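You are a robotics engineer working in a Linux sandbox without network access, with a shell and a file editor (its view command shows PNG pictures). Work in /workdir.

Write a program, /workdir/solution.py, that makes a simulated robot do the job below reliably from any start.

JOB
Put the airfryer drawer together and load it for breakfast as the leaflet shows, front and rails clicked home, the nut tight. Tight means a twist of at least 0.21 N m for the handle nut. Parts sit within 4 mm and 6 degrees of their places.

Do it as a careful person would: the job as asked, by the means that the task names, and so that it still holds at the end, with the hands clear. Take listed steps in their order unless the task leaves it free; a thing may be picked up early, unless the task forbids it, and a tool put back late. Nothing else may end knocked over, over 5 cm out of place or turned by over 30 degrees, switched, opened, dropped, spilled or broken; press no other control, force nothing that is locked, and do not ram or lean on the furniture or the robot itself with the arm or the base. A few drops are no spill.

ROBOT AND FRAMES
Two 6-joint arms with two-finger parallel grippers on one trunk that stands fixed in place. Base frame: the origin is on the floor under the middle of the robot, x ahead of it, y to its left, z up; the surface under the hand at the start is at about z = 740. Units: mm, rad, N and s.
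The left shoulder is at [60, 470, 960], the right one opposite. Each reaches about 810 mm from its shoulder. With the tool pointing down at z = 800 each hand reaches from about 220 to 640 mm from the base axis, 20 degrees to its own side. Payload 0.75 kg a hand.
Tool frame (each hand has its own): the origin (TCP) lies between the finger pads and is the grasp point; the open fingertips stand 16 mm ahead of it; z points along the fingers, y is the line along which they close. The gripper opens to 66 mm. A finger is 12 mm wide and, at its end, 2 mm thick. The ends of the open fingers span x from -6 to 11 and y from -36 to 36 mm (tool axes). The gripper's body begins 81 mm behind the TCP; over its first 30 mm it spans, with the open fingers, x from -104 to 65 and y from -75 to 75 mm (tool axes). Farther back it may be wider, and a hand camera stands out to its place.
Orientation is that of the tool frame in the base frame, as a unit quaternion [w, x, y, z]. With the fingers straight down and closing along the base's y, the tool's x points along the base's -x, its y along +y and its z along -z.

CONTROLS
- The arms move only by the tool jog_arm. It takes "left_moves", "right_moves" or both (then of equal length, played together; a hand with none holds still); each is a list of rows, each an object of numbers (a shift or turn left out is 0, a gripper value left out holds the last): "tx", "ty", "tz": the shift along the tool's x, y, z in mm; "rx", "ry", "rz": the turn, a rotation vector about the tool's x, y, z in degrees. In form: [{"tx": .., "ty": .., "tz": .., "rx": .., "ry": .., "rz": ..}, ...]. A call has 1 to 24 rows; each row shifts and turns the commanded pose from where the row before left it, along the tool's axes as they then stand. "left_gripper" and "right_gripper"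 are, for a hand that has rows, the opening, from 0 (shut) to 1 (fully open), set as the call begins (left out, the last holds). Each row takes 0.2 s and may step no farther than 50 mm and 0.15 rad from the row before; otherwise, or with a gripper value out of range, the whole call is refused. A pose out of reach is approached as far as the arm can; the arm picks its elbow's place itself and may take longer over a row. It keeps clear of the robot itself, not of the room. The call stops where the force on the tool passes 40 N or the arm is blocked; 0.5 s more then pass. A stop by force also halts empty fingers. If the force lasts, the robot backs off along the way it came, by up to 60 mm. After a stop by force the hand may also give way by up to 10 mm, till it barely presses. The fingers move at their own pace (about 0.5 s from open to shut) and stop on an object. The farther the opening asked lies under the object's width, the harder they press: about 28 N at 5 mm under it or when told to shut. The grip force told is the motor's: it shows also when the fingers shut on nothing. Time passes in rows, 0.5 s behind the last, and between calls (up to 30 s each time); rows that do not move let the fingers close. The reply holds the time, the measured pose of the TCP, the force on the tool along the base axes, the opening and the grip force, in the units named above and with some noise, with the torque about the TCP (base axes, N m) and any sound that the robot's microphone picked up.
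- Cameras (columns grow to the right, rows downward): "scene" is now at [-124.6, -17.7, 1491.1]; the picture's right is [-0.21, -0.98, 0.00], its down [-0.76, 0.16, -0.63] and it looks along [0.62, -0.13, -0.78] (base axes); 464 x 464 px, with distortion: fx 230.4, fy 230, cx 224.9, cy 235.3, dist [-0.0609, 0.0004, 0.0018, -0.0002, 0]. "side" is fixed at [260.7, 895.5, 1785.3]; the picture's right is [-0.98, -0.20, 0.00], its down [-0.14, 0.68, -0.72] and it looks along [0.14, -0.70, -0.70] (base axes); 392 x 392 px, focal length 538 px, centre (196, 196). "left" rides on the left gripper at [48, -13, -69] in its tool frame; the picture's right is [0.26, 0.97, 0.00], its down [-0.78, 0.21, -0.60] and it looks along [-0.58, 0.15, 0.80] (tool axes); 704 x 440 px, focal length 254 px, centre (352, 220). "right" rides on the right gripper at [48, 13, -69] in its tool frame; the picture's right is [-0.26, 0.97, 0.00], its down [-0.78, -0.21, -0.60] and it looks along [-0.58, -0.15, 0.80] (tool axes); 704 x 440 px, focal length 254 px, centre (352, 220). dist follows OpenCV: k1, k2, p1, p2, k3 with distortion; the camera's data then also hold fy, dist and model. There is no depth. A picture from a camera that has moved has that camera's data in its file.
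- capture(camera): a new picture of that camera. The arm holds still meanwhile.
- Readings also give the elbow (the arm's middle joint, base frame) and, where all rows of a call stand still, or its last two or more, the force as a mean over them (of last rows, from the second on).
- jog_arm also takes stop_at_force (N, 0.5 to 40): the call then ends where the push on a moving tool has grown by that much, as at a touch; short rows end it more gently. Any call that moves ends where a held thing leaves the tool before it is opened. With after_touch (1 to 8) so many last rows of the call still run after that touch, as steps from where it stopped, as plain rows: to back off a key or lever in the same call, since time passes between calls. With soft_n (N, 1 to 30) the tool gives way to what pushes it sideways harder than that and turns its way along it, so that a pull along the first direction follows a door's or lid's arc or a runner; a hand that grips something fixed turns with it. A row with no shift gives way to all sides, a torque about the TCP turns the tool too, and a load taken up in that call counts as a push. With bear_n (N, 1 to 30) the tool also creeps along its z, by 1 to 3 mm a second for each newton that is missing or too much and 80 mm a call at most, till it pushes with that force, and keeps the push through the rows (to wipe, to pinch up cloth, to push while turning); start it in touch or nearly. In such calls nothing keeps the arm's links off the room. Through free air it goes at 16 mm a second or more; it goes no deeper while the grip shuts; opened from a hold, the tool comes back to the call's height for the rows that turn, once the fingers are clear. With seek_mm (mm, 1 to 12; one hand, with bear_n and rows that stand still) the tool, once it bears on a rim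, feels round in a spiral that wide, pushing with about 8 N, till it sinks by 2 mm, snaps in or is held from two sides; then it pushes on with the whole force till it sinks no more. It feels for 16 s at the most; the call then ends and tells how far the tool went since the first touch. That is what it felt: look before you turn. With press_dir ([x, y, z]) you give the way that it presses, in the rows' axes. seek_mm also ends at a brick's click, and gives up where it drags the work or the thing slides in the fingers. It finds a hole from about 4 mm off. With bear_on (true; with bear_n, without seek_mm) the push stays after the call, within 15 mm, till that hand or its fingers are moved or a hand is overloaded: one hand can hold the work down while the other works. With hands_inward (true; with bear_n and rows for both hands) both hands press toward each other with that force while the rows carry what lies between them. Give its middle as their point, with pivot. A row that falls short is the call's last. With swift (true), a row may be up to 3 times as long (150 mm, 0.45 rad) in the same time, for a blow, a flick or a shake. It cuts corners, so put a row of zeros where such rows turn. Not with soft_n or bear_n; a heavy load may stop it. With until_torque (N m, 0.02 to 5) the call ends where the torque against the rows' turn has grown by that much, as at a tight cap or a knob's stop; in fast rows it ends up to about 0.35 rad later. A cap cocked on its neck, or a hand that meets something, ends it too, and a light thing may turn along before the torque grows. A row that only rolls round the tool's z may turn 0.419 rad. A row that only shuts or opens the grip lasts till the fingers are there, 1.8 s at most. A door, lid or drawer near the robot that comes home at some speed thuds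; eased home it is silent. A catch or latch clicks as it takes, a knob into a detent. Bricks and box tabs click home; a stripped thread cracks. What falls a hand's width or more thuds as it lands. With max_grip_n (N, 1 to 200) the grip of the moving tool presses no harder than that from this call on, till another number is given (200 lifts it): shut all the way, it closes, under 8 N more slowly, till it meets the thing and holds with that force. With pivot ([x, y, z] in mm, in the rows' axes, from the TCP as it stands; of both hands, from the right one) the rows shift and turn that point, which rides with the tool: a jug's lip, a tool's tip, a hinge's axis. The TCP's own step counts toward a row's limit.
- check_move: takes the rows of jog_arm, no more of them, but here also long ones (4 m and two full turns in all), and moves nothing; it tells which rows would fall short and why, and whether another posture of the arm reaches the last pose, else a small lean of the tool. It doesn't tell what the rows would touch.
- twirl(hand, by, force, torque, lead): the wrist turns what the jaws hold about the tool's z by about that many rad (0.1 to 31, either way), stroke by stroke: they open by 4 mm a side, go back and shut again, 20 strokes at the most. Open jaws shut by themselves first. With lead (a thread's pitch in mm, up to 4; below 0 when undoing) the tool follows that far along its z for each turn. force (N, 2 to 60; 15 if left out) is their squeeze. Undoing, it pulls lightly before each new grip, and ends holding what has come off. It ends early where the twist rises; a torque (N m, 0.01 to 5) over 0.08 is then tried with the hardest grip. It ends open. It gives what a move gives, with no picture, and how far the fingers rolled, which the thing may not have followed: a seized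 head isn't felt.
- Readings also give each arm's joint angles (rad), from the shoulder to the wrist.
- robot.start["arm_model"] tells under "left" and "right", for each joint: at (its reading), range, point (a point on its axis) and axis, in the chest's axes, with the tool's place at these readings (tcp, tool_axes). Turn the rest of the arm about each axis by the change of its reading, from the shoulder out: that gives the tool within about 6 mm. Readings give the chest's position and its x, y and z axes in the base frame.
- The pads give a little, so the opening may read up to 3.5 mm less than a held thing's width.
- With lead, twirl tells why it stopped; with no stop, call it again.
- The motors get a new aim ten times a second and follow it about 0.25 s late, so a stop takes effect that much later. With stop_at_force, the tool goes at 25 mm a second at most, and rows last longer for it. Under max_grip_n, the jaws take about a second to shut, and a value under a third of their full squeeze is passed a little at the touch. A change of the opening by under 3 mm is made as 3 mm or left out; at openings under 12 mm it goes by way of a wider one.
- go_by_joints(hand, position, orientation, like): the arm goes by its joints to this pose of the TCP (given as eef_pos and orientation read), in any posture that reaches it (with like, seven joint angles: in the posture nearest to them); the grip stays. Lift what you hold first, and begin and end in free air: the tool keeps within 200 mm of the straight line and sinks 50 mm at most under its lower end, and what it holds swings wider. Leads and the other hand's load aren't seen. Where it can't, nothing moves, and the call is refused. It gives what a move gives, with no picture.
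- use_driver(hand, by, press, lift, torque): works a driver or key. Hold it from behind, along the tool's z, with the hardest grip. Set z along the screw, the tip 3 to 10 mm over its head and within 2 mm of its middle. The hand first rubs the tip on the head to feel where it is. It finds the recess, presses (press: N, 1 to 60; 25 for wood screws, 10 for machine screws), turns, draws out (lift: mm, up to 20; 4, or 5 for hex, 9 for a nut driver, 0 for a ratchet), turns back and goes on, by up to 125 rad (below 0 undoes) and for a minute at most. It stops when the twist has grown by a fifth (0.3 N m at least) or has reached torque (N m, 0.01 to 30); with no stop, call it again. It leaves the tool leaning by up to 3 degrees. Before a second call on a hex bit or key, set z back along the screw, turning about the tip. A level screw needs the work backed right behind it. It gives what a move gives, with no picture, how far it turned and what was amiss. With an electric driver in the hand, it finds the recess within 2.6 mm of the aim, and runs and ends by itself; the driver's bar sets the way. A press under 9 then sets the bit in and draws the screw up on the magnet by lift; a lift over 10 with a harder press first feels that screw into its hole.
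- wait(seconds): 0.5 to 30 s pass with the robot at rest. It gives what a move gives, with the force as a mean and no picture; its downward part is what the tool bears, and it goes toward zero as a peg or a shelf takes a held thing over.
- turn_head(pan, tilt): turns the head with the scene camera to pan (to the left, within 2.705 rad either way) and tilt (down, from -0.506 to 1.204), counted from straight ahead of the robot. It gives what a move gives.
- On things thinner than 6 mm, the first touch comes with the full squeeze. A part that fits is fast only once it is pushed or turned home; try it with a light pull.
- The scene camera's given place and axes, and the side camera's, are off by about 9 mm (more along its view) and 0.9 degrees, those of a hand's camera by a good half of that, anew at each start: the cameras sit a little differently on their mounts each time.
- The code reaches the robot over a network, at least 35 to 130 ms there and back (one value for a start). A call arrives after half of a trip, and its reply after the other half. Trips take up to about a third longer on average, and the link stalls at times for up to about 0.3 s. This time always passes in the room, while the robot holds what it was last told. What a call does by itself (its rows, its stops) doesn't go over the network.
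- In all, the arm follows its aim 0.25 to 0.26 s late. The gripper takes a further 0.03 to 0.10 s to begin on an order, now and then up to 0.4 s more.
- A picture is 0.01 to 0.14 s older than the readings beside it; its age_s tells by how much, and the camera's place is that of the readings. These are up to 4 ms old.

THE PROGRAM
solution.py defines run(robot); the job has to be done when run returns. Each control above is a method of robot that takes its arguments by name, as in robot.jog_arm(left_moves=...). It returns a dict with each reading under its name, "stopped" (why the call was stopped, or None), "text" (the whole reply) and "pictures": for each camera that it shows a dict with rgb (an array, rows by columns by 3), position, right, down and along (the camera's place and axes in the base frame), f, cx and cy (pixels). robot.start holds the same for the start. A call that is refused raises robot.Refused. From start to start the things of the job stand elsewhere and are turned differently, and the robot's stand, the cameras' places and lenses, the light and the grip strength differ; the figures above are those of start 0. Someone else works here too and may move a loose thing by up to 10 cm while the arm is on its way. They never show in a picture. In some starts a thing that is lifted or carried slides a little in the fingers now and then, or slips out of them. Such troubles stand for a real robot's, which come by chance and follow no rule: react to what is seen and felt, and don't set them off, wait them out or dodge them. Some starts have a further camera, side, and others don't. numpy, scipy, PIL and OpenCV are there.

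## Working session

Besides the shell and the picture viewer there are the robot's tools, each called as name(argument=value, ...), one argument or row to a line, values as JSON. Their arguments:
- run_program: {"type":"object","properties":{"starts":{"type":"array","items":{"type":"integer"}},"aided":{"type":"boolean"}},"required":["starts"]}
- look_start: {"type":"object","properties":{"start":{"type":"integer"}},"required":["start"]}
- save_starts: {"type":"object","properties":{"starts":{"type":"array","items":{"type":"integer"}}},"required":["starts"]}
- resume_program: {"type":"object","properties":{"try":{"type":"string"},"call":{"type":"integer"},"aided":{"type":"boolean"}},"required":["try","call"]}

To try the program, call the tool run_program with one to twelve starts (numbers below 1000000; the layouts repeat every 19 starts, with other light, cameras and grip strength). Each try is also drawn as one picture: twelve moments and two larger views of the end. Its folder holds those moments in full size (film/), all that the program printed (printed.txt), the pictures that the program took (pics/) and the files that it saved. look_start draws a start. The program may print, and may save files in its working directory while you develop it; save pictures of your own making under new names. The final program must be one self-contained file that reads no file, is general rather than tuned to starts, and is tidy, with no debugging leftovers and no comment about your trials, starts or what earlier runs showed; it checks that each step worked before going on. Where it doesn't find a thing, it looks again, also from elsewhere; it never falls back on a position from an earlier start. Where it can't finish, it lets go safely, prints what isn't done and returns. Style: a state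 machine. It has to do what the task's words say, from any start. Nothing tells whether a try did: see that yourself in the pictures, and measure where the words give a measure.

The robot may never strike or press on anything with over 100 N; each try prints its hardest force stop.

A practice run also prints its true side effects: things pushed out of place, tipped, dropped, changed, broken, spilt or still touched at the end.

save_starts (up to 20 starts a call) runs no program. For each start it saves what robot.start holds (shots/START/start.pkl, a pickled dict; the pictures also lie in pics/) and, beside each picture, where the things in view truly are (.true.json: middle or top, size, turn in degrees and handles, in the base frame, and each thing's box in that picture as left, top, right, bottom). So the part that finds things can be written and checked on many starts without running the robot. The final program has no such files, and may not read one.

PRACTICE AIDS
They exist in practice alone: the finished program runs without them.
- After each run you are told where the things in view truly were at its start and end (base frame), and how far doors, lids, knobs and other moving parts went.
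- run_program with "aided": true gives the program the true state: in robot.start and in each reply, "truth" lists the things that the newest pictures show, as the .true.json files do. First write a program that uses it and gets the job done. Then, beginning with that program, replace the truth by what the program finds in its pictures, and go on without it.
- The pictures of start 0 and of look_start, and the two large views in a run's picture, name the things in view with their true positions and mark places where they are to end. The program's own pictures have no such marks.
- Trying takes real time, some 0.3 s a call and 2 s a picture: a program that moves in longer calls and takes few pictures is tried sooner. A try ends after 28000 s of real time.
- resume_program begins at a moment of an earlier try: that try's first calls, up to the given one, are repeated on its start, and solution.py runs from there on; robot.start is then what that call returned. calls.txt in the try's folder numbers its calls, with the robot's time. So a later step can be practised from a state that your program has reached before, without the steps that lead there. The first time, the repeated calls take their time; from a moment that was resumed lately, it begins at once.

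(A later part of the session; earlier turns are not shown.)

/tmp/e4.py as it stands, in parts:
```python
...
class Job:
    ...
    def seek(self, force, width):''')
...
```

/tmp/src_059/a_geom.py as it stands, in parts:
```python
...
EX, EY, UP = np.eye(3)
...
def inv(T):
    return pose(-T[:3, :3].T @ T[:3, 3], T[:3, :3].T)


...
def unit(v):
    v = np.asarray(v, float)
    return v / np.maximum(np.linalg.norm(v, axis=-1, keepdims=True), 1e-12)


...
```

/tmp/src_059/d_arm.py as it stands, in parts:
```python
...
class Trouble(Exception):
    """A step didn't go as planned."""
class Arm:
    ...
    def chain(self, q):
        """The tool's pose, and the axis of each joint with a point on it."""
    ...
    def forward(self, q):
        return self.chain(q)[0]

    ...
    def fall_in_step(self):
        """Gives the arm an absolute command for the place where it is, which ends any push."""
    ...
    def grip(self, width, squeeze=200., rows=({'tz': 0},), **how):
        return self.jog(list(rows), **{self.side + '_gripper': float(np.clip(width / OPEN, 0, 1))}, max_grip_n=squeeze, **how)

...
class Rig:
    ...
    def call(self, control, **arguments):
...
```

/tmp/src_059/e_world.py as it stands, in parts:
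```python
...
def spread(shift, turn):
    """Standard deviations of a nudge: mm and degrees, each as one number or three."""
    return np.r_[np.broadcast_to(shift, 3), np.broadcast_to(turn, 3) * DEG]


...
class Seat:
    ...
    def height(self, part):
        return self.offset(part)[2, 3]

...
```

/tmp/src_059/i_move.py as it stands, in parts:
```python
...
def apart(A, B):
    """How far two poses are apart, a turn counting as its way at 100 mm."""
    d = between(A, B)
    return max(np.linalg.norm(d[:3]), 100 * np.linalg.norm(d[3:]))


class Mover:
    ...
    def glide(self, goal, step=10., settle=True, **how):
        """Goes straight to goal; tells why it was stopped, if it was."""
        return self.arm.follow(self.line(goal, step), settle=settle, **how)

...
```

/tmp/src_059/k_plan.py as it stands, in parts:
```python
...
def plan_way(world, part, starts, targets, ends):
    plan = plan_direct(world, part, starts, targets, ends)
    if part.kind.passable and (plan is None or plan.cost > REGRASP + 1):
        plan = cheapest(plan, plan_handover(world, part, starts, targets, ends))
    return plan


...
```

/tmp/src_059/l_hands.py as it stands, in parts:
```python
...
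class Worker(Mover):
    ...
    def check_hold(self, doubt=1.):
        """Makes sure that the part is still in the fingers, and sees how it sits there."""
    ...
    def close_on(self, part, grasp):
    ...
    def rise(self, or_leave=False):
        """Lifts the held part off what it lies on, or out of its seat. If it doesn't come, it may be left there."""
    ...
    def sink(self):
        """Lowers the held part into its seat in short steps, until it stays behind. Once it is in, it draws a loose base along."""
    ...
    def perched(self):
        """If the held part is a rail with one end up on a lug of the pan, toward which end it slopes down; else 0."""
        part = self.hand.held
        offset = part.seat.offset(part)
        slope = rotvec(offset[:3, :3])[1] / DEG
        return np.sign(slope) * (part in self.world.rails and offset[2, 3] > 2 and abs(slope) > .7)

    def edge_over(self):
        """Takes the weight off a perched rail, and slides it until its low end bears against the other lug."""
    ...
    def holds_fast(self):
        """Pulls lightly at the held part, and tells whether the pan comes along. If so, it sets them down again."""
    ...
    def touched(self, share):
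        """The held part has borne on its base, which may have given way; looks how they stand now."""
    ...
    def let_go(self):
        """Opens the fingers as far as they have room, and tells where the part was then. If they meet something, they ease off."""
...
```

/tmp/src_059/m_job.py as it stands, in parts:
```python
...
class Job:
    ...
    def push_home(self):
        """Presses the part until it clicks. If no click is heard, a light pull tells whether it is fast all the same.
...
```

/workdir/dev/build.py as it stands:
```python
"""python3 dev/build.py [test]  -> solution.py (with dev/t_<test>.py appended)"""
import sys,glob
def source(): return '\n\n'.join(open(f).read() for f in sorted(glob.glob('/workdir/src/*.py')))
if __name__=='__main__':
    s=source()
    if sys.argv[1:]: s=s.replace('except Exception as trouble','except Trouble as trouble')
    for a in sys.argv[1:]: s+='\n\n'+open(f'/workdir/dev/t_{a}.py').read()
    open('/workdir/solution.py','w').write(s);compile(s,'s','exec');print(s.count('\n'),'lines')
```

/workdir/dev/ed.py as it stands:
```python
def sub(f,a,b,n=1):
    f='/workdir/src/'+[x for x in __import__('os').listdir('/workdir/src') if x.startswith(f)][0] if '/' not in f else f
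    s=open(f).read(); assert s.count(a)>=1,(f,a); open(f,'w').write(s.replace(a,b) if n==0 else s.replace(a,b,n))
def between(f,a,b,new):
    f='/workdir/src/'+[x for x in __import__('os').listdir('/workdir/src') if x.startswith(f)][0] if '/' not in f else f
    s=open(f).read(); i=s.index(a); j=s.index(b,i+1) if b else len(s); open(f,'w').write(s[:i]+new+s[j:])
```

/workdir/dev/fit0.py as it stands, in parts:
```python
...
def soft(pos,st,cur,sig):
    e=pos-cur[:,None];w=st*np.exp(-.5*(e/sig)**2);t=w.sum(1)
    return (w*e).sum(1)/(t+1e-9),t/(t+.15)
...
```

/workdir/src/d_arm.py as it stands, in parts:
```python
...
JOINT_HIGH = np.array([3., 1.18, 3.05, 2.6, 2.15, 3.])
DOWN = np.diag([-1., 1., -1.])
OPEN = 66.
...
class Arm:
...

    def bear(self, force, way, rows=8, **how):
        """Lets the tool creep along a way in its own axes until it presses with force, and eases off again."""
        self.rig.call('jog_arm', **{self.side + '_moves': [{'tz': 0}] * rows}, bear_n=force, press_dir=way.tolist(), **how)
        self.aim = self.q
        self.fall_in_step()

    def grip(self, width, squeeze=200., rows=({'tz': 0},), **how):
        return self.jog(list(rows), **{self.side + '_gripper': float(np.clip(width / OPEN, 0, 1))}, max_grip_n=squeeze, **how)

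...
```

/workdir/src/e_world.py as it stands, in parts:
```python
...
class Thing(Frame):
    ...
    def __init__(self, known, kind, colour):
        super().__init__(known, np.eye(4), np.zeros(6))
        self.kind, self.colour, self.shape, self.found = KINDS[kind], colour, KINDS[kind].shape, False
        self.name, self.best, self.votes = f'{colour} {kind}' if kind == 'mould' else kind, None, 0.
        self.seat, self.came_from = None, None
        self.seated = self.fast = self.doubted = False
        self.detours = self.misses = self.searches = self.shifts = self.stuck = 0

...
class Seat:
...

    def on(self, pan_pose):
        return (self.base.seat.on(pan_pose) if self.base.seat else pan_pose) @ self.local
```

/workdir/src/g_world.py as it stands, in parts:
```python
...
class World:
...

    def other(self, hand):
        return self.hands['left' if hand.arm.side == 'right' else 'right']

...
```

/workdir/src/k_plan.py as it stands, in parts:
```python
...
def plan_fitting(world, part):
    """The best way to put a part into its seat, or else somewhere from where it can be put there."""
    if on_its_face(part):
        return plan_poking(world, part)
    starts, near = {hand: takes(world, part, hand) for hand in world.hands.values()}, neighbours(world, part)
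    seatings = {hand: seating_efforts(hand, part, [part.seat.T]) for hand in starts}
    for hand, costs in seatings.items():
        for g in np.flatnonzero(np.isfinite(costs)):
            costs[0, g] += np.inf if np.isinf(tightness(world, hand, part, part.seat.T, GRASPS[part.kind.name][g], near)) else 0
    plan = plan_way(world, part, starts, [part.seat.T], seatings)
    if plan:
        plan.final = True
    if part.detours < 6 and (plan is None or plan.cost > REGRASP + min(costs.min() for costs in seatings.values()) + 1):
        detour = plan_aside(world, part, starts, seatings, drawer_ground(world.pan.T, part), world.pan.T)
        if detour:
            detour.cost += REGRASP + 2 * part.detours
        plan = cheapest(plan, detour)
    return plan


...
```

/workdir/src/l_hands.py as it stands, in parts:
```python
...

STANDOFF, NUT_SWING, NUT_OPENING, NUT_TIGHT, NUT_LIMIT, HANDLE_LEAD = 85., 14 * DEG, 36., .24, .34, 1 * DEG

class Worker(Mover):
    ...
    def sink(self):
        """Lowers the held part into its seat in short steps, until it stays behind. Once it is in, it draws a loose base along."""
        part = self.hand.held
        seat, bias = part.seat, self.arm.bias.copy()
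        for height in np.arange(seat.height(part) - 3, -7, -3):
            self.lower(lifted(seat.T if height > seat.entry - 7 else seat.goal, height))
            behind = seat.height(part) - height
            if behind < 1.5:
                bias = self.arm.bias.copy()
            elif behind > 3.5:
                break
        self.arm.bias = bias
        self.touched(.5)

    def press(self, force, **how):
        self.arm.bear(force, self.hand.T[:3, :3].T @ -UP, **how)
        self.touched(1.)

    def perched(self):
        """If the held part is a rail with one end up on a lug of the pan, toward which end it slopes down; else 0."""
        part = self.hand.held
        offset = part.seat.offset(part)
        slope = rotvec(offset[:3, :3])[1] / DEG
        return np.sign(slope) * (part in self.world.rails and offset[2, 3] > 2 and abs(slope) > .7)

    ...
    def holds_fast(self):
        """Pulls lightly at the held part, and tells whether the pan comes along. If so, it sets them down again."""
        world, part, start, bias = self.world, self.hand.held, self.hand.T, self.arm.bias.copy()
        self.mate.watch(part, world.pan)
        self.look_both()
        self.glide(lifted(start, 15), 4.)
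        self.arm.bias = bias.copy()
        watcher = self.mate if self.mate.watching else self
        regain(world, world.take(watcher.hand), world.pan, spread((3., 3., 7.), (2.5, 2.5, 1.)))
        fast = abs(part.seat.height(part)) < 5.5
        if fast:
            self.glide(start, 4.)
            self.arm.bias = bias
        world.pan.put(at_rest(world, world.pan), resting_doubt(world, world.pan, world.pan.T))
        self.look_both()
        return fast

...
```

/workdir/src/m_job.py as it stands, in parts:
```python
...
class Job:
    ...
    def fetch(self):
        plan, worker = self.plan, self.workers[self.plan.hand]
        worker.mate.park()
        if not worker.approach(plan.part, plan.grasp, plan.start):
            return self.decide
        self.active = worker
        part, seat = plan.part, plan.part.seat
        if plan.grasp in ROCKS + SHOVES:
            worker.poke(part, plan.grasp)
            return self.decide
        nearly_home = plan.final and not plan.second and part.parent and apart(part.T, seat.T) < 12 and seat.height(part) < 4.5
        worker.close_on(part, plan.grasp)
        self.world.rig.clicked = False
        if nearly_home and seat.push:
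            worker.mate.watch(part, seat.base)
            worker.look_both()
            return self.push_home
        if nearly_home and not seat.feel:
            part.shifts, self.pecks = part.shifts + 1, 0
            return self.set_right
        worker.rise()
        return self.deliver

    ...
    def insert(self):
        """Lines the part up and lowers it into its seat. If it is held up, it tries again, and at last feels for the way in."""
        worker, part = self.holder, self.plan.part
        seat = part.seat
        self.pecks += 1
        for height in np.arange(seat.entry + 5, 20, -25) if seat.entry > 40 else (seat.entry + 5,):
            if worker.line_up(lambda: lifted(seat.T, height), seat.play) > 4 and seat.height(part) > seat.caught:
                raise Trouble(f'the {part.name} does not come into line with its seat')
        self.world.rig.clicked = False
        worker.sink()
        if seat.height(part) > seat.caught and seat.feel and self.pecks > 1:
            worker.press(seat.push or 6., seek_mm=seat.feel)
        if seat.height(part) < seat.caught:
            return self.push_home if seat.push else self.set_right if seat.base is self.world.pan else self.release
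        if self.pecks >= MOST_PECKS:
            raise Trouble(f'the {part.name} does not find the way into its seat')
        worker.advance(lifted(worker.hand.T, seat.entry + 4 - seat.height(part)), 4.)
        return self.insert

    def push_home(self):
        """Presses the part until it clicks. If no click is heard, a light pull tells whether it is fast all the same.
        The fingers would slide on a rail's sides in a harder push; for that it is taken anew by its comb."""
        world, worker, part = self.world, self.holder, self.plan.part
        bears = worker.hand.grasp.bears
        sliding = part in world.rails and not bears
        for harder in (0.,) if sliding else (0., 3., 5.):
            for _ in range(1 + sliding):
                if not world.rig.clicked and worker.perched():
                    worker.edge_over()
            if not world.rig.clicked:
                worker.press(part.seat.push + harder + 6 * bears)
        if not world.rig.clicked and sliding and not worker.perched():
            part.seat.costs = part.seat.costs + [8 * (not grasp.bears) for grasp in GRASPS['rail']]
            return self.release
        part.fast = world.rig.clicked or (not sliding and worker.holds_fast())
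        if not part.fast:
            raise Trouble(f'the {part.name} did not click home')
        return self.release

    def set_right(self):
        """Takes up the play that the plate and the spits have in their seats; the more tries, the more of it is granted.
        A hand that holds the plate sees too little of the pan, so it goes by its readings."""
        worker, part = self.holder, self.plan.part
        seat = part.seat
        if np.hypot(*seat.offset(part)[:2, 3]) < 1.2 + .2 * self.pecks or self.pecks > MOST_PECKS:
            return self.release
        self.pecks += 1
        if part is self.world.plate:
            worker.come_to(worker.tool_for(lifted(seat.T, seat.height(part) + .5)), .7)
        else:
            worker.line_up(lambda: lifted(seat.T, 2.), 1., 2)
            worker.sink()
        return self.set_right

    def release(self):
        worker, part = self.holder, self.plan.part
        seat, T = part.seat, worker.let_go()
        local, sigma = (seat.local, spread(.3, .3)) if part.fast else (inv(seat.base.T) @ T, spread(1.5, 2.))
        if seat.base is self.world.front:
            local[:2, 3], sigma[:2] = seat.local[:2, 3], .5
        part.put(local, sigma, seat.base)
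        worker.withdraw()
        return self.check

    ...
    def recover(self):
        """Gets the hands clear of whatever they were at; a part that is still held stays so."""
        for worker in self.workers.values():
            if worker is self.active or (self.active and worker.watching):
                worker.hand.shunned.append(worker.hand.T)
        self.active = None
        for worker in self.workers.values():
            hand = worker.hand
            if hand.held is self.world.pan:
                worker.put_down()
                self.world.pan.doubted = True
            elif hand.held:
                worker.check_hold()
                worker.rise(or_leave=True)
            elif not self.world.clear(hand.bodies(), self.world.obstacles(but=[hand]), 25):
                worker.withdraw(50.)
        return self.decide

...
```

```bash
cd /workdir/dev; cat > /tmp/ed1.py <<'E'
from ed import *
sub('d_',"DOWN = np.diag","STIFFNESS = np.array([43., 265., 227., 10., 37., 10.])\nDOWN = np.diag")
between('d_',"    def bear(self","    def grip(self",'''    def give(self, force):
        """Which way the command has to lie from the tool for it to press with a force, as the joints are soft."""
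        T, axes, points = self.chain(self.q)
        levers = np.cross(axes, T[:3, 3] - points)
        return unit(levers.T @ (levers @ force / STIFFNESS))

    def bear(self, force, way, rows, **how):
        """Lets the tool creep along a way until it presses with force while it plays rows, and eases off again."""
        way = self.forward(self.q)[:3, :3].T @ way
        self.rig.call('jog_arm', **{self.side + '_moves': rows}, bear_n=force, press_dir=way.tolist(), **how)
        self.aim = self.q
        self.fall_in_step()

''')
sub('e_','''    def on(self, pan_pose):''','''    def has_caught(self, part):
        """A part that is pushed home may also have slid down beside its seat."""
        offset = self.offset(part)
        return offset[2, 3] < self.caught and (not self.push or (np.hypot(*offset[:2, 3]) < 8 and offset[2, 2] > .97))

    def on(self, pan_pose):''')
sub('e_',"self.misses = self.searches","self.misses = self.pushes = self.searches")
sub('g_','''    def other(self, hand):''','''    def binds(self, part):
        """Whether the part is the front, on the tongues of the pan. Lifted from there, it may take the pan along."""
        return part is self.front and part.seat.has_caught(part)

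    def other(self, hand):''')
sub('k_','''    plan = plan_way(world, part, starts, [part.seat.T], seatings)
''','''    plan = (plan_direct if world.binds(part) else plan_way)(world, part, starts, [part.seat.T], seatings)
''')
sub('k_','''    if part.detours < 6 and (plan is None or plan.cost > REGRASP + min(costs.min() for costs in seatings.values()) + 1):''',
'''    awkward = plan is None or plan.cost > REGRASP + min(costs.min() for costs in seatings.values()) + 1
    if awkward and part.detours < 6 and not world.binds(part):''')
sub('l_','''Once it is in, it draws a loose base along."""''','''Once it is in, it draws a loose base along.
        The front isn't borne on yet, as it would click between two calls, unheard."""''')
sub('l_',"np.arange(seat.height(part) - 3, -7, -3)","np.arange(seat.height(part) - 3, -1 if part is self.world.front else -7, -3)")
between('l_',"    def press(self","    def perched",'''    def seek(self, force, width):
        self.arm.bear(force, -UP, [{'tz': 0}] * 8, seek_mm=width)
        self.touched(1.)

    def press(self, force):
        """Presses straight down, and rocks the held part a little so that it doesn't bind."""
        rocking = [{'ty': ROCK * way} for way in (0, 0, 0, 0, 0, 1, 1, 0, -1, -1, -1, -1, 0, 1, 1, 0)]
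        self.arm.bear(force, unit(self.arm.give(-UP) * [.6, .6, 1]), rocking)
        self.touched(1.)

''')
sub('l_',"STANDOFF, NUT_SWING, NUT_OPENING, NUT_TIGHT, NUT_LIMIT, HANDLE_LEAD = 85., ","STANDOFF, ROCK, NUT_SWING, NUT_OPENING, NUT_TIGHT, NUT_LIMIT, HANDLE_LEAD = 85., 2.2, ")
sub('l_','''and tells whether the pan comes along. If so, it sets them down again."""''','''tells whether the pan comes along, and goes down again."""''')
sub('l_','''        if fast:
            self.glide(start, 4.)
            self.arm.bias = bias
''','''        self.glide(start, 4.)
        self.arm.bias = bias
''')
sub('m_','''        nearly_home = plan.final and not plan.second and part.parent and apart(part.T, seat.T) < 12 and seat.height(part) < 4.5
        worker.close_on(part, plan.grasp)
        self.world.rig.clicked = False
''','''        nearly_home = plan.final and not plan.second and (
            self.world.binds(part) or (part.parent and apart(part.T, seat.T) < 12 and seat.height(part) < 4.5))
        worker.close_on(part, plan.grasp)
''')
sub('m_','''        self.world.rig.clicked = False
        worker.sink()
        if seat.height(part) > seat.caught and seat.feel and self.pecks > 1:
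            worker.press(seat.push or 6., seek_mm=seat.feel)
        if seat.height(part) < seat.caught:
''','''        worker.sink()
        if seat.height(part) > seat.caught and seat.feel and self.pecks > 1:
            worker.seek(10. if seat.push else 6., seat.feel)
        if seat.has_caught(part):
''')
between('m_',"    def push_home(self","    def set_right",'''    def push_home(self):
        """Presses the part until it clicks. If it doesn't, it is let go to right itself, and taken anew for a harder push:
        a rail by its comb, as the fingers would slide on its sides. At last a light pull tells whether it is fast all the same."""
        world, worker, part = self.world, self.holder, self.plan.part
        bears, front = worker.hand.grasp.bears, part is world.front
        for harder in (6., 9., 11.) if bears else (3. * min(2, part.pushes) * front,):
            for _ in range(2 - bears):
                if not world.rig.clicked and worker.perched():
                    worker.edge_over()
            if not world.rig.clicked:
                worker.press(part.seat.push + harder)
        part.pushes += 1
        part.fast = world.rig.clicked or ((part.pushes > 2 if front else bears) and worker.holds_fast())
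        if not (part.fast or front):
            if bears or worker.perched():
                raise Trouble(f'the {part.name} did not click home')
            part.seat.costs = part.seat.costs + [8 * (not grasp.bears) for grasp in GRASPS['rail']]
        return self.release

''')
sub('m_','''        seat, T = part.seat, worker.let_go()
        local, sigma = (seat.local, spread(.3, .3)) if part.fast else (inv(seat.base.T) @ T, spread(1.5, 2.))
''','''        seat, T, self.world.rig.clicked = part.seat, worker.let_go(), False
        local = seat.local if part.fast or part is self.world.front else inv(seat.base.T) @ T
        sigma = spread(.3, .3) if part.fast else spread(1.5, 2.)
''')
sub('m_','''                worker.check_hold()
                worker.rise(or_leave=True)
''','''                worker.check_hold()
                if self.world.binds(hand.held):
                    return self.release
                worker.rise(or_leave=True)
''')
sub('m_','''"""Gets the hands clear of whatever they were at; a part that is still held stays so."""''','''"""Gets the hands clear of whatever they were at; a part that is still held stays so, unless it binds."""''')
E
python3 /tmp/ed1.py 2>&1 || (export PYTHONPATH=.; python3 /tmp/ed1.py); grep -n "clicked" ../src/*.py | cut -c1-170; python3 lint.py | head -4
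```

```text
Traceback (most recent call last):
  File "/tmp/ed1.py", line 1, in <module>
    from ed import *
ModuleNotFoundError: No module named 'ed'
../src/d_arm.py:181:        self.robot, self.clicked = robot, False
../src/d_arm.py:195:        self.clicked |= any(sound in str(reply.get('heard')) for sound in ('snap', 'click'))
../src/m_job.py:293:                if not world.rig.clicked and worker.perched():
../src/m_job.py:295:            if not world.rig.clicked:
../src/m_job.py:298:        part.fast = world.rig.clicked or ((part.pushes > 2 if front else bears) and worker.holds_fast())
../src/m_job.py:322:        seat, T, self.world.rig.clicked = part.seat, worker.let_go(), False
unused def run
attrs never read set()
longest [135, 135, 137, 140, 141]
['# Straight edges of a finger as its camera sees them: two ends, and the way from the dark side to the light one.', "# Colours by their brightness and the logarithms of red over green and green over blue, all beside the board's white.", '    # room', '    # pictures', '    # looking', '    # going about', '    # holding', '    # turning the nut', '    # finding the parts', '    # choosing the next step', '    # taking a part to its place', '    # the nut', '    # the end, and trouble']
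```

```bash
cd /workdir/dev; export PYTHONPATH=.; cat > /tmp/ed1.py <<'E'
from ed import *
sub('m_','''        seat, T, self.world.rig.clicked = part.seat, worker.let_go(), False
''','''        seat, rig, T = part.seat, self.world.rig, worker.let_go()
        part.fast, rig.clicked = part.fast or (rig.clicked and seat.push > 0), False
''')
E
python3 /tmp/ed1.py; echo "job.troubles>=6 or job.world.front.seated" > stop.txt; python3 build.py log
```

```text
3196 lines
```

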